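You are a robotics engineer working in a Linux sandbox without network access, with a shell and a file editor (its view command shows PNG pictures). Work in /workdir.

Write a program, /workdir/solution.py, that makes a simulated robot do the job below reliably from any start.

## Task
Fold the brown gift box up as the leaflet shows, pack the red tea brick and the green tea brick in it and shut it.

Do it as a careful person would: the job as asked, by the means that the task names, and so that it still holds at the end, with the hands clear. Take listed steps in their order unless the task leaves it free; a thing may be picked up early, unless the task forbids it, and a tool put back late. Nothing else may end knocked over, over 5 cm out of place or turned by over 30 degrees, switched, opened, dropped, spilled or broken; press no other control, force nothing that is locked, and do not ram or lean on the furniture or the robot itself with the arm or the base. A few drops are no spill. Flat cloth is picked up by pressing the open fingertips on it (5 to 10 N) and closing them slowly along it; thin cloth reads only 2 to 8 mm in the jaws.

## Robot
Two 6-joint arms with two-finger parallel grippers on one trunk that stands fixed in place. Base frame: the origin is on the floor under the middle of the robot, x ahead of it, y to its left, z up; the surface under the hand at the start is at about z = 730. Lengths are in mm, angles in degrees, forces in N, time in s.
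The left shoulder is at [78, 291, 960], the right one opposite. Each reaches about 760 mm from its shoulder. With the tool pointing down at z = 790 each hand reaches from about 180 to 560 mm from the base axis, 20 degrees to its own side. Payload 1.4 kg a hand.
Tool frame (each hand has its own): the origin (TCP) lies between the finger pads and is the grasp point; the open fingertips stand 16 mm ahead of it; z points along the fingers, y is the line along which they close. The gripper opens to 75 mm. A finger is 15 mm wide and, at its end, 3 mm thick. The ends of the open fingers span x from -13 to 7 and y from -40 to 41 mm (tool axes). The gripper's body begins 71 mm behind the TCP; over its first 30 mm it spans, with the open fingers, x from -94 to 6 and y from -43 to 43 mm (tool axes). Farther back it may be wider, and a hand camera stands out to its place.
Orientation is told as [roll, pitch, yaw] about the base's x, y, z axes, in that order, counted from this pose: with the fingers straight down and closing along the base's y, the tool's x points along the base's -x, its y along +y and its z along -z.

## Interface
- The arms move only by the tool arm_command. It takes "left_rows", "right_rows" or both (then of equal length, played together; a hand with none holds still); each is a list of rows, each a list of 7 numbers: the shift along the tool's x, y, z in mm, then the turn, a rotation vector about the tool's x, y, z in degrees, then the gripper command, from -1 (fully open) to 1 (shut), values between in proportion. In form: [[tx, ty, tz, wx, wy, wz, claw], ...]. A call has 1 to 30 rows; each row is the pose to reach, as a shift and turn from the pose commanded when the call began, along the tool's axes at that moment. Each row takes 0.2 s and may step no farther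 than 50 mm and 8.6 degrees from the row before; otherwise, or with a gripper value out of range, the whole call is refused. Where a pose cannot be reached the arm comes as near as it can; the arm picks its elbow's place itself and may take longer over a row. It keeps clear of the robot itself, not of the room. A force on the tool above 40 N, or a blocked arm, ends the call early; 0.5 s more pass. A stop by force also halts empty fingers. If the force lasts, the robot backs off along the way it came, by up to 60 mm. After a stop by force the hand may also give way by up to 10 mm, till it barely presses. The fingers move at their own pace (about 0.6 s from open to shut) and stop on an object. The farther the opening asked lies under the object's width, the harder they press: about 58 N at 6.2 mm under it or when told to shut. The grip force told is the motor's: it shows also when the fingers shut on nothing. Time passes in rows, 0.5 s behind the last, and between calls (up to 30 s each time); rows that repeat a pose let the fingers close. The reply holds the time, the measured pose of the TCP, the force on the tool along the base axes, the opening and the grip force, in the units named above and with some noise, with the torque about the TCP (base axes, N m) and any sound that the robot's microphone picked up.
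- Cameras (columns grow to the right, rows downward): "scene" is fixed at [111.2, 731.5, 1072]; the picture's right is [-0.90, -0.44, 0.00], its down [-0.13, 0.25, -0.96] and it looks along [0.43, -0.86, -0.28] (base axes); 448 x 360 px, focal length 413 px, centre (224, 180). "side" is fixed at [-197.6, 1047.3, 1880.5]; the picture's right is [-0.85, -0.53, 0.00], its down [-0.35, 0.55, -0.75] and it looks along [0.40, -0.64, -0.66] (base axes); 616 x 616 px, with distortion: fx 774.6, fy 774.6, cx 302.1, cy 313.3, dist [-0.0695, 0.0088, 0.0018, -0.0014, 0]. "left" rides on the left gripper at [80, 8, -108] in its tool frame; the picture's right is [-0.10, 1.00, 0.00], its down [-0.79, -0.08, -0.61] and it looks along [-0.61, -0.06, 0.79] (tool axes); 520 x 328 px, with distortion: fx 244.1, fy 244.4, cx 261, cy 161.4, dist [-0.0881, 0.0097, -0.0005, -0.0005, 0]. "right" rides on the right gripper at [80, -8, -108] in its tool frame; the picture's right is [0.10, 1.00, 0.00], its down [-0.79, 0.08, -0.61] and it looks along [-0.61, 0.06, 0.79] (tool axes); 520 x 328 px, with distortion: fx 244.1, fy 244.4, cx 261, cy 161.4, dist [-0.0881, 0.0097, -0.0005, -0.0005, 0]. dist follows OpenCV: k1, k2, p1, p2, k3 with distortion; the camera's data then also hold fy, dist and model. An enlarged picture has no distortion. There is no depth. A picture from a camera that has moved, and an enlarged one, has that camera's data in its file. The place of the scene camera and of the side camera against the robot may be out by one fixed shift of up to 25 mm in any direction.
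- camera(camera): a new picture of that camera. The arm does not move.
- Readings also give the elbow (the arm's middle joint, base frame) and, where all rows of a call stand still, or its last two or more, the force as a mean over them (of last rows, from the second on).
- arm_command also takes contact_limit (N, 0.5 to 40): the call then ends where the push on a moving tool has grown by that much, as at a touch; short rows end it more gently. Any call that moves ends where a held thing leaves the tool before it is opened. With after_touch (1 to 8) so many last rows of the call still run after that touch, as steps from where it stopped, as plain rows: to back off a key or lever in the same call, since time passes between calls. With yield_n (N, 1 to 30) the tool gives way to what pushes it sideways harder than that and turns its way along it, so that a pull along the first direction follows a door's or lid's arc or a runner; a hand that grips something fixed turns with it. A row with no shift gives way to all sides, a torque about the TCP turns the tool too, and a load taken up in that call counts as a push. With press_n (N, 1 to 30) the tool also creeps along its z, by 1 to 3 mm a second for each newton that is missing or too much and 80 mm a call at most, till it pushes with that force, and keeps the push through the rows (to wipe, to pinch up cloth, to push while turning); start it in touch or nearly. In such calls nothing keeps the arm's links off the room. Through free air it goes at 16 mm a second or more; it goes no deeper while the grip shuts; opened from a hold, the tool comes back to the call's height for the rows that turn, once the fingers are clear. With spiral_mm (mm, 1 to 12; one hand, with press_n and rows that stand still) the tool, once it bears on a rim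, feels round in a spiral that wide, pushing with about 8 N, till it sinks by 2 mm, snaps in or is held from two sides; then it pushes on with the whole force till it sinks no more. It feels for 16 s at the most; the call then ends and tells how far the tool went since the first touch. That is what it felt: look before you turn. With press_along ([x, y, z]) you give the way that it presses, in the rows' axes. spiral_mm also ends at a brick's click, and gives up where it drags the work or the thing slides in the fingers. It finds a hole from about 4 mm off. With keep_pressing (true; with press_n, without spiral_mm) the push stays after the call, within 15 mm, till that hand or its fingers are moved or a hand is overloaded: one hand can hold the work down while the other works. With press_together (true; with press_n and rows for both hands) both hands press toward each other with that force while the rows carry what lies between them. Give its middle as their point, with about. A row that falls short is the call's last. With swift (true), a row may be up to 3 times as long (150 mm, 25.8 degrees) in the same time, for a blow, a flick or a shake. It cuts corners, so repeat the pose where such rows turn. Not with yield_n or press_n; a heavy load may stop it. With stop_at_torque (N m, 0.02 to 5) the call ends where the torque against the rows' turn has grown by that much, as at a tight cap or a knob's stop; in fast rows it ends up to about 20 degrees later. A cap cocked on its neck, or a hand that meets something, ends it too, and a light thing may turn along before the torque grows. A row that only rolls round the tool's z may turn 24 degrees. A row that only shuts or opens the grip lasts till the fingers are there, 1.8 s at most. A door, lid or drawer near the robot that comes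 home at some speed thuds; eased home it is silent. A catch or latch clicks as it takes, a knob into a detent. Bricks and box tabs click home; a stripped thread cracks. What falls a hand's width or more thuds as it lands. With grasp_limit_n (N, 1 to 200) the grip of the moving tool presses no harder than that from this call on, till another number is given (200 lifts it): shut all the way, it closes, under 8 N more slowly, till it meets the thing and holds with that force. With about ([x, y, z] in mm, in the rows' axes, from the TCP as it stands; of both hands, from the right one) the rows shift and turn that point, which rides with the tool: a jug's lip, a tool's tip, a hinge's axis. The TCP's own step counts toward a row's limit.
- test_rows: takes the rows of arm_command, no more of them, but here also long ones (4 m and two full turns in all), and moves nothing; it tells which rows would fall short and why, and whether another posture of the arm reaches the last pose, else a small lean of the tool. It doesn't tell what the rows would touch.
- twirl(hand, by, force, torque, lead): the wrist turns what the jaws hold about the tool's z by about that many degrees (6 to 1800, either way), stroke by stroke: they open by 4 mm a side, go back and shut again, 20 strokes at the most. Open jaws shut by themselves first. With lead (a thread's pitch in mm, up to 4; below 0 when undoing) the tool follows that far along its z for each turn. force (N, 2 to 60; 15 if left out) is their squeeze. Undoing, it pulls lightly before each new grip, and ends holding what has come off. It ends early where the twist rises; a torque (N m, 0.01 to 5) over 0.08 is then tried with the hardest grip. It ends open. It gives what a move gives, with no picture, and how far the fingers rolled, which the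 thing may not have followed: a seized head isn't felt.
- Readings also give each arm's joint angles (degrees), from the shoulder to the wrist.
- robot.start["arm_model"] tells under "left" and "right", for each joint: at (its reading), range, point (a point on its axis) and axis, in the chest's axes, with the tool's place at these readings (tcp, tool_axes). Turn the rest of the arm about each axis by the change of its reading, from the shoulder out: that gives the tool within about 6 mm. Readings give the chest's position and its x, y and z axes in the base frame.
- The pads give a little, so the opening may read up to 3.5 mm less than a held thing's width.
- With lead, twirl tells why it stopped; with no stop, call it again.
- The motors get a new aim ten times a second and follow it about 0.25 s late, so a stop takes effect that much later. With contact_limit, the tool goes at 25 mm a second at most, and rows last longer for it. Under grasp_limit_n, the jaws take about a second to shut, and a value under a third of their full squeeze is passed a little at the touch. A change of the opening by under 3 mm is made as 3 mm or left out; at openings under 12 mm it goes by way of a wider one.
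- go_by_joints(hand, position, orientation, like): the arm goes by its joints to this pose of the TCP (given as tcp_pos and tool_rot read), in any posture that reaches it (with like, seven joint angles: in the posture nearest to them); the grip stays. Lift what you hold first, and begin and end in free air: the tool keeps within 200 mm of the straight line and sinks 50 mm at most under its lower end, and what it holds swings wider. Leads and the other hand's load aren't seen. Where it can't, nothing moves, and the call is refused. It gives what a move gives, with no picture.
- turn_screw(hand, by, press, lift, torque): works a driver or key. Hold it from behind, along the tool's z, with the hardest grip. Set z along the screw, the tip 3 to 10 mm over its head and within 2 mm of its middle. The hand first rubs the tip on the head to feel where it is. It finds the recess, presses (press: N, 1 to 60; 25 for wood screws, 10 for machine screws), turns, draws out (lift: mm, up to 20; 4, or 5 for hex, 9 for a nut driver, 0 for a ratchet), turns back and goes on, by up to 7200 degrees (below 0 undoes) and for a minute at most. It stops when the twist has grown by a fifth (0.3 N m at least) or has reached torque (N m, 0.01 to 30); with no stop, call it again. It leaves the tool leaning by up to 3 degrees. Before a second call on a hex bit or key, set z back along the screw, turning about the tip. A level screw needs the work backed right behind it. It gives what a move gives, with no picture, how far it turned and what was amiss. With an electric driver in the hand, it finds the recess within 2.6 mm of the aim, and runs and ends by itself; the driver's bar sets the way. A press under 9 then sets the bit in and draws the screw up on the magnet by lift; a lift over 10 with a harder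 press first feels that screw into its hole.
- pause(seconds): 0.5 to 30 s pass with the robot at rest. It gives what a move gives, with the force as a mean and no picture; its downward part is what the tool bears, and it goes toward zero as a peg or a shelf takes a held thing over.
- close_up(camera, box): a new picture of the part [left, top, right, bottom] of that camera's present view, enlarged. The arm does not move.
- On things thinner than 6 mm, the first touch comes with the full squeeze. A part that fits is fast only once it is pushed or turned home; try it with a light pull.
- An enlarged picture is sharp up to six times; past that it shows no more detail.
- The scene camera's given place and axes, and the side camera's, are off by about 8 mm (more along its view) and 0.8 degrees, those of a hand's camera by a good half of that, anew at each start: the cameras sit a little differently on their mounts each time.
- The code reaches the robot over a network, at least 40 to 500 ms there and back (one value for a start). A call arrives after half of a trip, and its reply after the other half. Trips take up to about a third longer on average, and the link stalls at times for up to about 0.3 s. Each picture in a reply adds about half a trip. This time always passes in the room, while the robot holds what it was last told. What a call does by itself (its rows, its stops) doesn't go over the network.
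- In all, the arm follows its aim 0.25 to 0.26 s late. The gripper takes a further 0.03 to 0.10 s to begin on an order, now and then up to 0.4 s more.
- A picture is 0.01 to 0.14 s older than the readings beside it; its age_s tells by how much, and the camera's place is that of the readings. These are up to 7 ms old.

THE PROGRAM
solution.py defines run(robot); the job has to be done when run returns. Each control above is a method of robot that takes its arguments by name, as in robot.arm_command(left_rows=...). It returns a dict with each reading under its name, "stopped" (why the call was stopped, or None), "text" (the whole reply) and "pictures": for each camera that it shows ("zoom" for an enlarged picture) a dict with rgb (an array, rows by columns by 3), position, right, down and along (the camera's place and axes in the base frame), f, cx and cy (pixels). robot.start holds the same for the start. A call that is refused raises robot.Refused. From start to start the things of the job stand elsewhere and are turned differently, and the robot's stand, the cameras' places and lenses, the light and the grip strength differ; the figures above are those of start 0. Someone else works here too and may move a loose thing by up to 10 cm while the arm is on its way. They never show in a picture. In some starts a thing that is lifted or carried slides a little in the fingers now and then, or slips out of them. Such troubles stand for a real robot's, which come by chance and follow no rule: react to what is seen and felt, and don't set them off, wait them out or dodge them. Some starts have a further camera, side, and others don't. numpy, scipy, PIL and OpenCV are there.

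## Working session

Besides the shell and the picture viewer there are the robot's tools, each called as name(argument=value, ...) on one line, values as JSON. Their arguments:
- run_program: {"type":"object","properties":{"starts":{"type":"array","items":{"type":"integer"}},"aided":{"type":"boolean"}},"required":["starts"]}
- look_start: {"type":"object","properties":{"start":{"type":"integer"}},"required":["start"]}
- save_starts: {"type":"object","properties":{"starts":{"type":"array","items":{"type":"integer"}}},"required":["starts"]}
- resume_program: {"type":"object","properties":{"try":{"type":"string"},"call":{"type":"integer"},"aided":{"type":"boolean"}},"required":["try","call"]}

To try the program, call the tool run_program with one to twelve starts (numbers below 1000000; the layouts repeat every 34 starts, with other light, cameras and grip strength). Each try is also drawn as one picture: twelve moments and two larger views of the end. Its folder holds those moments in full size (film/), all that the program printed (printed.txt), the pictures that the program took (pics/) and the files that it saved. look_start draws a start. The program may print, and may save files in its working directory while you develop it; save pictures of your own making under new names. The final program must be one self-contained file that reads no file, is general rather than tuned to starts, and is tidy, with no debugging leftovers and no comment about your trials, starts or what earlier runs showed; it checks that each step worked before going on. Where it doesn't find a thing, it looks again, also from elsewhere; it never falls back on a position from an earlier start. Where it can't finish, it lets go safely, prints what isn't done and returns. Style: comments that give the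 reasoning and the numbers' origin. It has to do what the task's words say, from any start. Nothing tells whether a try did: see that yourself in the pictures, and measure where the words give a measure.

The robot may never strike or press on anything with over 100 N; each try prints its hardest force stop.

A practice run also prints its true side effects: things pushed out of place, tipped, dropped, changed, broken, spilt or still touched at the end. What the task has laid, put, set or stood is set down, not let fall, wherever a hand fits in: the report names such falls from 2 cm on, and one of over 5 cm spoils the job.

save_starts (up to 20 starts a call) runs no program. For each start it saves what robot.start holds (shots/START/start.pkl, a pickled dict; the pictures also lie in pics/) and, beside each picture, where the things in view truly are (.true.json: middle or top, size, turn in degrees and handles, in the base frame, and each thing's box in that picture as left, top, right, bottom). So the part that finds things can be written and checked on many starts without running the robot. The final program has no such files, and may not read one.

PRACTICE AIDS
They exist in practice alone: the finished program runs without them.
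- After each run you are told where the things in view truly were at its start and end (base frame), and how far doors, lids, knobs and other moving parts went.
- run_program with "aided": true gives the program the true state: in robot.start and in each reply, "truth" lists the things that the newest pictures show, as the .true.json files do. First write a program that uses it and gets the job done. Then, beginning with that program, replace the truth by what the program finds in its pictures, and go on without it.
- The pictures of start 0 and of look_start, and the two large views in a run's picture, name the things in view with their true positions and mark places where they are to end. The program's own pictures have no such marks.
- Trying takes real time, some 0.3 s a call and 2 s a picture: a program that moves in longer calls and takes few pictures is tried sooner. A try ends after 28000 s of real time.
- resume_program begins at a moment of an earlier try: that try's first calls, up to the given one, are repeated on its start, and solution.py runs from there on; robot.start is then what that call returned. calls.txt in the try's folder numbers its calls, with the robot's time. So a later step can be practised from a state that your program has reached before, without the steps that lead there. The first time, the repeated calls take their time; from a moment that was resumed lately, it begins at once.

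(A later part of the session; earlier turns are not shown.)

```bash
cd /workdir; cat src/f_work.py dev/dbg.py dev/x1.py dev/mk.sh dev/last.sh; cat dev/off.py
```

```text
# ---------------------------------------------------------------- the pieces of work
class Crease:
    """Tool poses about a crease. Its frame has y inward and z up; a positive roll leans the hand inward."""

    def __init__(self, frame, flip, lean):
        self.frame, self.flip, self.lean = frame, flip, lean

    def tool(self, y, z, roll, inner=0.0):
        """The pose (box frame) with the point `inner` mm inward of the fingertips' middle at (y, z)."""
        axes = rot(X, -roll) @ rot(Y, self.lean) @ rot(Z, 90 - 90 * self.flip) @ DOWN
        return self.frame @ tool_at((0, y, z), axes, self.flip * inner)

    def where(self, tool, inner=0.0):
        """(y, z) of that point for a tool pose in the box frame."""
        return carry(inv(self.frame) @ tool, (0, self.flip * inner, TIP))[1:]


def on_panel(angle, reach, off=0.0):
    """(y, z) of a point `reach` out from the crease and `off` to the inside of the panel's middle plane."""
    return vec(-reach * cos(angle) + off * sin(angle), CARD / 2 + reach * sin(angle) + off * cos(angle))


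class Work:
    hands, holds = HANDS, ()

    def start(self, rig, hand, stance):
        self.rig, self.world, self.hand, self.stance = rig, rig.world, hand, stance

    def placed(self, M, push=(0, 0, 0)):
        """A box-frame pose in the base frame, commanded past it so far that the tips push so (box frame, N)."""
        box = self.world.box()
        return loaded(self.hand, box @ M, box[:3, :3] @ push)

    def tool(self):
        return inv(self.world.box()) @ self.rig.true(self.hand)

    def go(self, *way, **options):
        return self.rig.go(self.hand, *way, **options)


class Panel(Work):
    """Stands up a panel that lies flat on the table, with one hand: pinch, bite, and squeeze past upright."""
    PINCH, BITE = 42, 55

    def __init__(self, name, frames, length, overfold):
        self.name, self.length, self.overfold = name, length, overfold
        creases = [Crease(frame, flip, lean) for frame in frames for flip in (1, -1) for lean in (0, -8, 8, -15, 15)]
        self.stances = [Stance([c.tool(5, 0, self.PINCH, 22), c.tool(-length, 5, self.BITE - 90),
                                c.tool(-length - 10, 45, self.BITE - 90), c.tool(0, 70, 0)],
                               45, abs(c.lean) / 3, crease=c) for c in creases]

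    def land(self, inside, roll, width, **look):
        """Sets the inner fingertip down `inside` the crease. Returns the height that it reads there."""
        crease = self.stance.crease
        self.rig.look(self.hand, **look)
        hover = self.placed(crease.tool(inside, 14, roll, width / 2))
        self.go(hover, step=10)
        offset = self.rig.settle(self.hand, hover) * (1, 1, 0)
        self.go(shifted(self.placed(crease.tool(inside, -2, roll, width / 2)), offset), step=4)
        log('land', f1(offset), f1(crease.where(self.tool(), width / 2)), f0(self.rig.force(self.hand)))
        return crease.where(self.tool(), width / 2)[1]

    def pinch(self):
        """Clamps the panel between its crease and its cut edge and rolls the hand about the crease."""
        rig, crease, length, inside, press = self.rig, self.stance.crease, self.length, 5, 23
        span = inside + length

        def at(roll, width, force, above=0):
            return self.placed(crease.tool(inside, floor + above, roll, width / 2), -force * Z)

        rig.travel(self.hand, self.placed(crease.tool(inside, 45, -4.5, span / 2 + 4)), span + 8)
        floor = self.land(inside, -4.5, span + 8)
        self.go(at(-4.5, span + 8, press), step=3)
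        self.go((at(-4.5, span, press), 0), hold=5, grasp_limit_n=13)
        held = rig.width(self.hand)
        st('shut', f1(crease.where(self.tool(), held / 2)))
        if held > length - 6:
            for roll in (15, 30, self.PINCH):
                self.go(at(roll, held - 1.2 * (roll / self.PINCH) ** 2, press), turn=1.5, hold=0)
                st(f'roll{roll}', f1(crease.where(self.tool(), rig.width(self.hand) / 2)))
            rig.wait(1.5)
            snap(self.hand)
            self.go((at(self.PINCH, held + 8, press / 2), held + 8), hold=2, grasp_limit_n=200)
        self.go((at(10, span + 12, 0, 6), span + 12), at(0, span + 12, 0, 35), turn=6, grasp_limit_n=200)
        self.world.expect(self.name, 18, 8)
        self.world.loosen(Tracker.BOX, 2, 0.5)
        st('pinched')

    def bite(self, to=105):
        """Slips the lower pad under the raised edge, shuts, and swings the panel up about its crease."""
        rig, crease, length, width = self.rig, self.stance.crease, self.length, 22
        along, across = on_panel(self.BITE, 1) - on_panel(self.BITE, 0), on_panel(self.BITE, 0, 1) - on_panel(0, 0)

        def lower(point):
            return self.placed(crease.tool(*point, self.BITE - 90, -width / 2))

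        def lower_tip():
            return crease.where(self.tool(), -width / 2)

        rig.travel(self.hand, lower((-length - 12, 30)), width, clear=25)
        rig.look(self.hand, **{self.name: (0, 40)})
        edge = on_panel(self.world.angle(self.name), length)
        self.go(lower((edge[0] - 14, 10)), step=10, hold=0)
        self.go(lower((edge[0] - 14, -3)), step=3)
        lift = vec(0, lower_tip()[1] - 1.5)  # the lower finger's back touches 1.5 mm under its pad's end
        st('table', f1(lower_tip()))
        depth = min(16, (edge[1] - 4.4) / along[1])
        before, under = edge + 5 * along - width / 2 * across + lift, edge - 1.2 * across - depth * along + lift
        before[1] = max(before[1], under[1] + 1)
        self.go(lower(before + (-2, 5)), lower(before), step=5)
        offset = rig.settle(self.hand, lower(before))
        self.go(shifted(lower(under + (1.5, 0)), offset), step=3, hold=2)
        st('under', f1(under), f1(lower_tip()), f1(offset))
        snap(self.hand)
        rig.grip(self.hand, 0, 45, rows=3)
        st('bit')

        def swung(angle):
            return self.placed(crease.tool(*(on_panel(angle, length - depth) + lift), angle - 90))

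        self.go(swung(self.BITE), step=3)
        st('aligned')
        self.go(*map(swung, np.linspace(self.BITE, to, 8)), turn=4, hold=6)
        st('swung')
        self.go(*map(swung, np.linspace(to, 75, 4)), turn=5, hold=0)
        self.go((swung(75), 30), hold=2, grasp_limit_n=200)
        self.go(self.placed(crease.tool(*on_panel(75, length + 25), -15)))
        self.world.expect(self.name, 0.55 * to, 10)
        self.world.loosen(Tracker.BOX, 5, 2)
        st('bitten')

    def squeeze(self):
        """With the inner fingertip standing on the card, the outer one folds the panel far past upright."""
        rig, crease, length, press = self.rig, self.stance.crease, self.length, 24
        inside, reach = length + 8, 0.62 * length
        rig.travel(self.hand, self.placed(crease.tool(inside, length + 14, 3, OPEN / 2)), OPEN, clear=45)
        floor = self.land(inside, 3, OPEN, **{self.name: (20, 100)})

        def at(angle, force=press):
            y, z = on_panel(angle, reach, -CARD / 2) - (inside, CARD)
            roll = np.degrees(np.arctan2(z, -y)) * np.interp(angle, (70, 110), (0.12, 1))
            width = -y / cos(roll)
            return self.placed(crease.tool(inside, floor, roll, width / 2), -force * Z), width

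        self.go(self.placed(crease.tool(inside, floor, 3, OPEN / 2), -press * Z), step=3)
        for angles in ((50, 60, 70, 80, 90), (100, 110, 120), np.linspace(120, self.overfold, 4)[1:]):
            self.go(*map(at, angles), step=2.5, turn=2.5, hold=2)
            w = rig.width(self.hand)
            st(f'sq{angles[-1]}', f'w{at(angles[-1])[1]:.0f}', f1(crease.where(self.tool(), w / 2)), f1(crease.where(self.tool(), -w / 2)))
        rig.wait(6)
        st('held')
        snap(self.hand)
        self.go(*[at(angle, 12) for angle in (120, 100, 80, 60)], step=5, turn=5, hold=0)
        self.go(self.placed(crease.tool(inside, length + 20, 3, 30)), step=15)
        self.world.expect(self.name, 0.6 * self.overfold, 8)
        self.world.loosen(Tracker.BOX, 3, 1)
        rig.look(self.hand, **{self.name: (20, 110)})
        st('squeezed')


def side_work(side):
    s = SIGN[side]
    return Panel(side + ' side', [planar(x, 81.5 * s, 90 + 90 * s) for x in (0, -40, 40)], 39.4, 140)


def wing_work(side):
    s = SIGN[side]
    return Panel(side + ' lid wing', [planar(178, 77 * s, 90 + 90 * s)], 31.3, 152)


def flap_work():
    return Panel('lid flap', [planar(228.3, 0, 90)], 30.7, 152)


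def survey(rig):
    """Finds the blank, and calibrates the hand cameras on the way."""
    world = rig.world
    for hand in HANDS:
        rig.travel(hand, tool_at((290, 190 * SIGN[hand], 980), rot(Z, -15 * SIGN[hand]) @ DOWN), OPEN)
    for hand in HANDS:
        rig.mount[hand], score = rig.calibrate(hand)
        log('cal', hand, '%.2f' % score, f1(rig.mount[hand][:3, 3]))
    pictures = [rig.picture(viewer) for viewer in ('scene', *HANDS)]
    world.x[:2] = 420, 0
    log('survey', world.find(pictures, range(0, 360, 8)))
    corners = carry(world.box(), box_corners({}))
    rig.near, rig.far = corners[:, 0].min(), corners[:, 0].max() + 10
    st('found', rig.near, rig.far)


# ---- development harness
import pickle, copy, sys, os
LOG = open('log.txt', 'a')
def log(*a):
    print(*a, file=LOG); LOG.flush()
f1 = lambda v: '[' + ' '.join('%.1f' % x for x in v) + ']'
f0 = lambda v: '[' + ' '.join('%.0f' % x for x in v) + ']'
ab = lambda k: ''.join(w[0] for w in k.split()).upper() if k != 'lid' else 'LID'
class Dev:
    truth = {}; calls = 0; rig = None; saved = []; shown = {}
class Proxy:
    def __init__(s, robot):
        s._r = robot; s.start = robot.start; s.Refused = robot.Refused; s.note(robot.start)
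    def note(s, r):
        for t in r.get('truth', []): Dev.truth[t['name'].replace('brown gift box', 'box').replace('box ', '')] = t
        if 'left_tcp_pos' in r:
            extra = [l[:160] for l in r['text'].split('\n') if l and not l.startswith(('time', 'left_', 'right_', 'chest', 'left joints', 'right joints')) and 'as much as was asked' not in l and 'stops so far' not in l]
            if extra and Dev.calls: log('  #', Dev.calls, extra)
        return r
    def __getattr__(s, name):
        def call(**k):
            r = getattr(s._r, name)(**k); Dev.calls += 1
            return s.note(r)
        return call
def st(tag, *more):
    rig = Dev.rig; w = rig.world; tr = Dev.truth; s = ''
    for h in HANDS:
        if np.linalg.norm(rig.command[h][:3, 3] - REST[h][:3, 3]) > 40 and rig.read(h)[2, 3] < 900:
            s += f" {h[0]}:F{f0(w.box()[:3, :3].T @ rig.force(h))} w{rig.width(h)} g{rig.reply[h + '_grasp_force']:.0f}"
    if 'box' in tr:
        b = tr['box']; now = {k: t['now'] for k, t in tr.items() if 'now' in t}
        s += f" B{f0(b['centre'][:2])}{wrap(b['yaw'] + 90):.0f}{' tilt%d' % b['tilt'] if b['tilt'] else ''}"
        s += ''.join(f" {ab(k)}={a:.0f}" for k, a in now.items() if abs(a - Dev.shown.get(k, 0)) > 0.7); Dev.shown.update({k: a for k, a in now.items() if abs(a - Dev.shown.get(k, 0)) > 0.7})
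    log(f"{tag} c{Dev.calls} t{rig.reply['time']:.0f}" + s, *more)
def snap(v):
    if SNAP: Dev.rig.robot.camera(camera=v)
SNAP = True
_look = Rig.look
def look(self, viewer, *a, **k):
    met = _look(self, viewer, *a, **k); w = self.world; tr = Dev.truth
    off = ''.join(f" {ab(n)}={w.angle(n):.0f}" + (f"/{tr[n]['now']:.0f}" if n in tr else '') for n in HINGES if n in k or (n in tr and abs(w.angle(n) - tr[n]['now']) > 4))
    log(f"  look {viewer} c{Dev.calls} met{met:.2f} box{f1(w.x[:3])} err{f1(w.x[Tracker.VIEWER[viewer]])}{off}")
    return met
Rig.look = look
_picture = Rig.picture
def picture(self, viewer):
    p = _picture(self, viewer); os.makedirs('seen', exist_ok=True)
    pickle.dump(dict(x=self.world.x, P=self.world.P, tint=self.tint[viewer], place=p.place, pivot=p.pivot, hidden=np.packbits(p.hidden), viewer=viewer, truth=Dev.truth), open(f'seen_{Dev.calls:04d}.pkl', 'wb'))
    return p
Rig.picture = picture
def mark(name, **more):
    """a moment that a later try can resume from"""
    rig = Dev.rig
    Dev.saved.append(dict(name=name, calls=Dev.calls, time=rig.reply['time'], truth=dict(Dev.truth), x=rig.world.x.copy(), P=rig.world.P.copy(), more=more,
                          rig=copy.deepcopy({k: v for k, v in rig.__dict__.items() if k not in ('robot', 'world')})))
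    pickle.dump(Dev.saved, open('marks.pkl', 'wb')); log(f'== mark {name} call {Dev.calls}')
def begin(robot):
    """the rig, fresh or as it was at the mark of an earlier try that this try resumes; and that mark's name"""
    import glob
    rig = Dev.rig = Rig.__new__(Rig)
    t = robot.start.get('time', 0)
    if t:
        for f in sorted(glob.glob('/workdir/runs/*/marks.pkl'), reverse=True):
            marks = pickle.load(open(f, 'rb'))
            hit = [i for i, m in enumerate(marks) if abs(m['time'] - t) < 0.06 and np.allclose(m['rig']['reply']['left_tcp_pos'] + m['rig']['reply']['right_tcp_pos'], robot.start['left_tcp_pos'] + robot.start['right_tcp_pos'], atol=1.5)]
            if hit:
                m = marks[hit[-1]]; Dev.saved = marks[:hit[-1] + 1]; Dev.truth.update(m['truth']); rig.__init__(Proxy(robot)); Dev.calls = m['calls']
                rig.__dict__.update(copy.deepcopy(m['rig'])); rig.world.x, rig.world.P = m['x'].copy(), m['P'].copy()
                log('resumed', f, m['name']); return rig, m['name']
        raise RuntimeError('no mark at %s' % t)
    rig.__init__(Proxy(robot))
    return rig, None
def run(robot):
    rig, at = begin(robot)
    survey(rig); mark('survey')
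    works = [side_work('left'), side_work('right')]
    works.sort(key=lambda w: -choose(w, rig.world.box(), rig.far)[0])
    for w in works:
        m, hand, stance, _ = choose(w, rig.world.box(), rig.far)
        log(w.name, m, hand, stance.crease.flip, stance.crease.lean)
        if m < 2: continue
        rig.rest(OTHER[hand]); w.start(rig, hand, stance)
        w.pinch(); mark(w.name + ' pinched'); w.bite(); mark(w.name + ' bitten'); w.squeeze(); mark(w.name)
cd /workdir; cat src/[a-f]_*.py dev/dbg.py "${@/#/dev/}" > solution.py; python3 -m py_compile solution.py
#!/bin/bash
# usage: last.sh [cols width nlast]
cd /workdir; d=$(ls -d runs/* | sort -V | tail -1); echo $d; cat $d/log.txt; tail -5 $d/printed.txt
python3 dev/mont.py ${1:-3} ${2:-520} $(ls $d/pics/*.png | grep -v /000_ | tail -${3:-9})
import pickle,json,glob,sys,time
exec(''.join(open(f'/workdir/src/{n}.py').read() for n in ('a_geom','b_arm','c_see')))
np.set_printoptions(precision=1,suppress=True,linewidth=200)
def read(r,h): return pose(Rotation.from_euler('xyz',r[h+'_tool_rot'],degrees=True).as_matrix()@DOWN,r[h+'_tcp_pos'])
def overlay(t,p,scale=1.5):
    im=np.clip(p.rgb[...,::-1].astype('f4')*1.5,0,255).astype('u1'); im[p.unseen]=im[p.unseen]//2+np.array([60,0,0],'u1'); im=cv2.resize(im,None,fx=scale,fy=scale,interpolation=cv2.INTER_CUBIC)
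    for u in p.outline()[0]: cv2.circle(im,tuple(((u+.5)*scale-.5).round().astype(int)),0,(0,255,255))
    for u in t._edges(p)[0]: cv2.circle(im,tuple(((u+.5)*scale-.5).round().astype(int)),1,(0,0,255),-1)
    return im
def sheet(ims,cols,f='/tmp/m.png'):
    H=max(i.shape[0] for i in ims); W=max(i.shape[1] for i in ims); ims=[cv2.copyMakeBorder(i,0,H-i.shape[0],0,W-i.shape[1],0) for i in ims]
    while len(ims)%cols: ims.append(ims[0]*0)
    cv2.imwrite(f,np.vstack([np.hstack(ims[i:i+cols]) for i in range(0,len(ims),cols)]))
def truth_of(n):
    out={}
    for f in glob.glob(f'/workdir/shots/{n}/pics/*.true.json'):
        for t in json.load(open(f))['things']: out[t['name'].replace('brown gift box','box').replace('box ','')]=t
    return out
```

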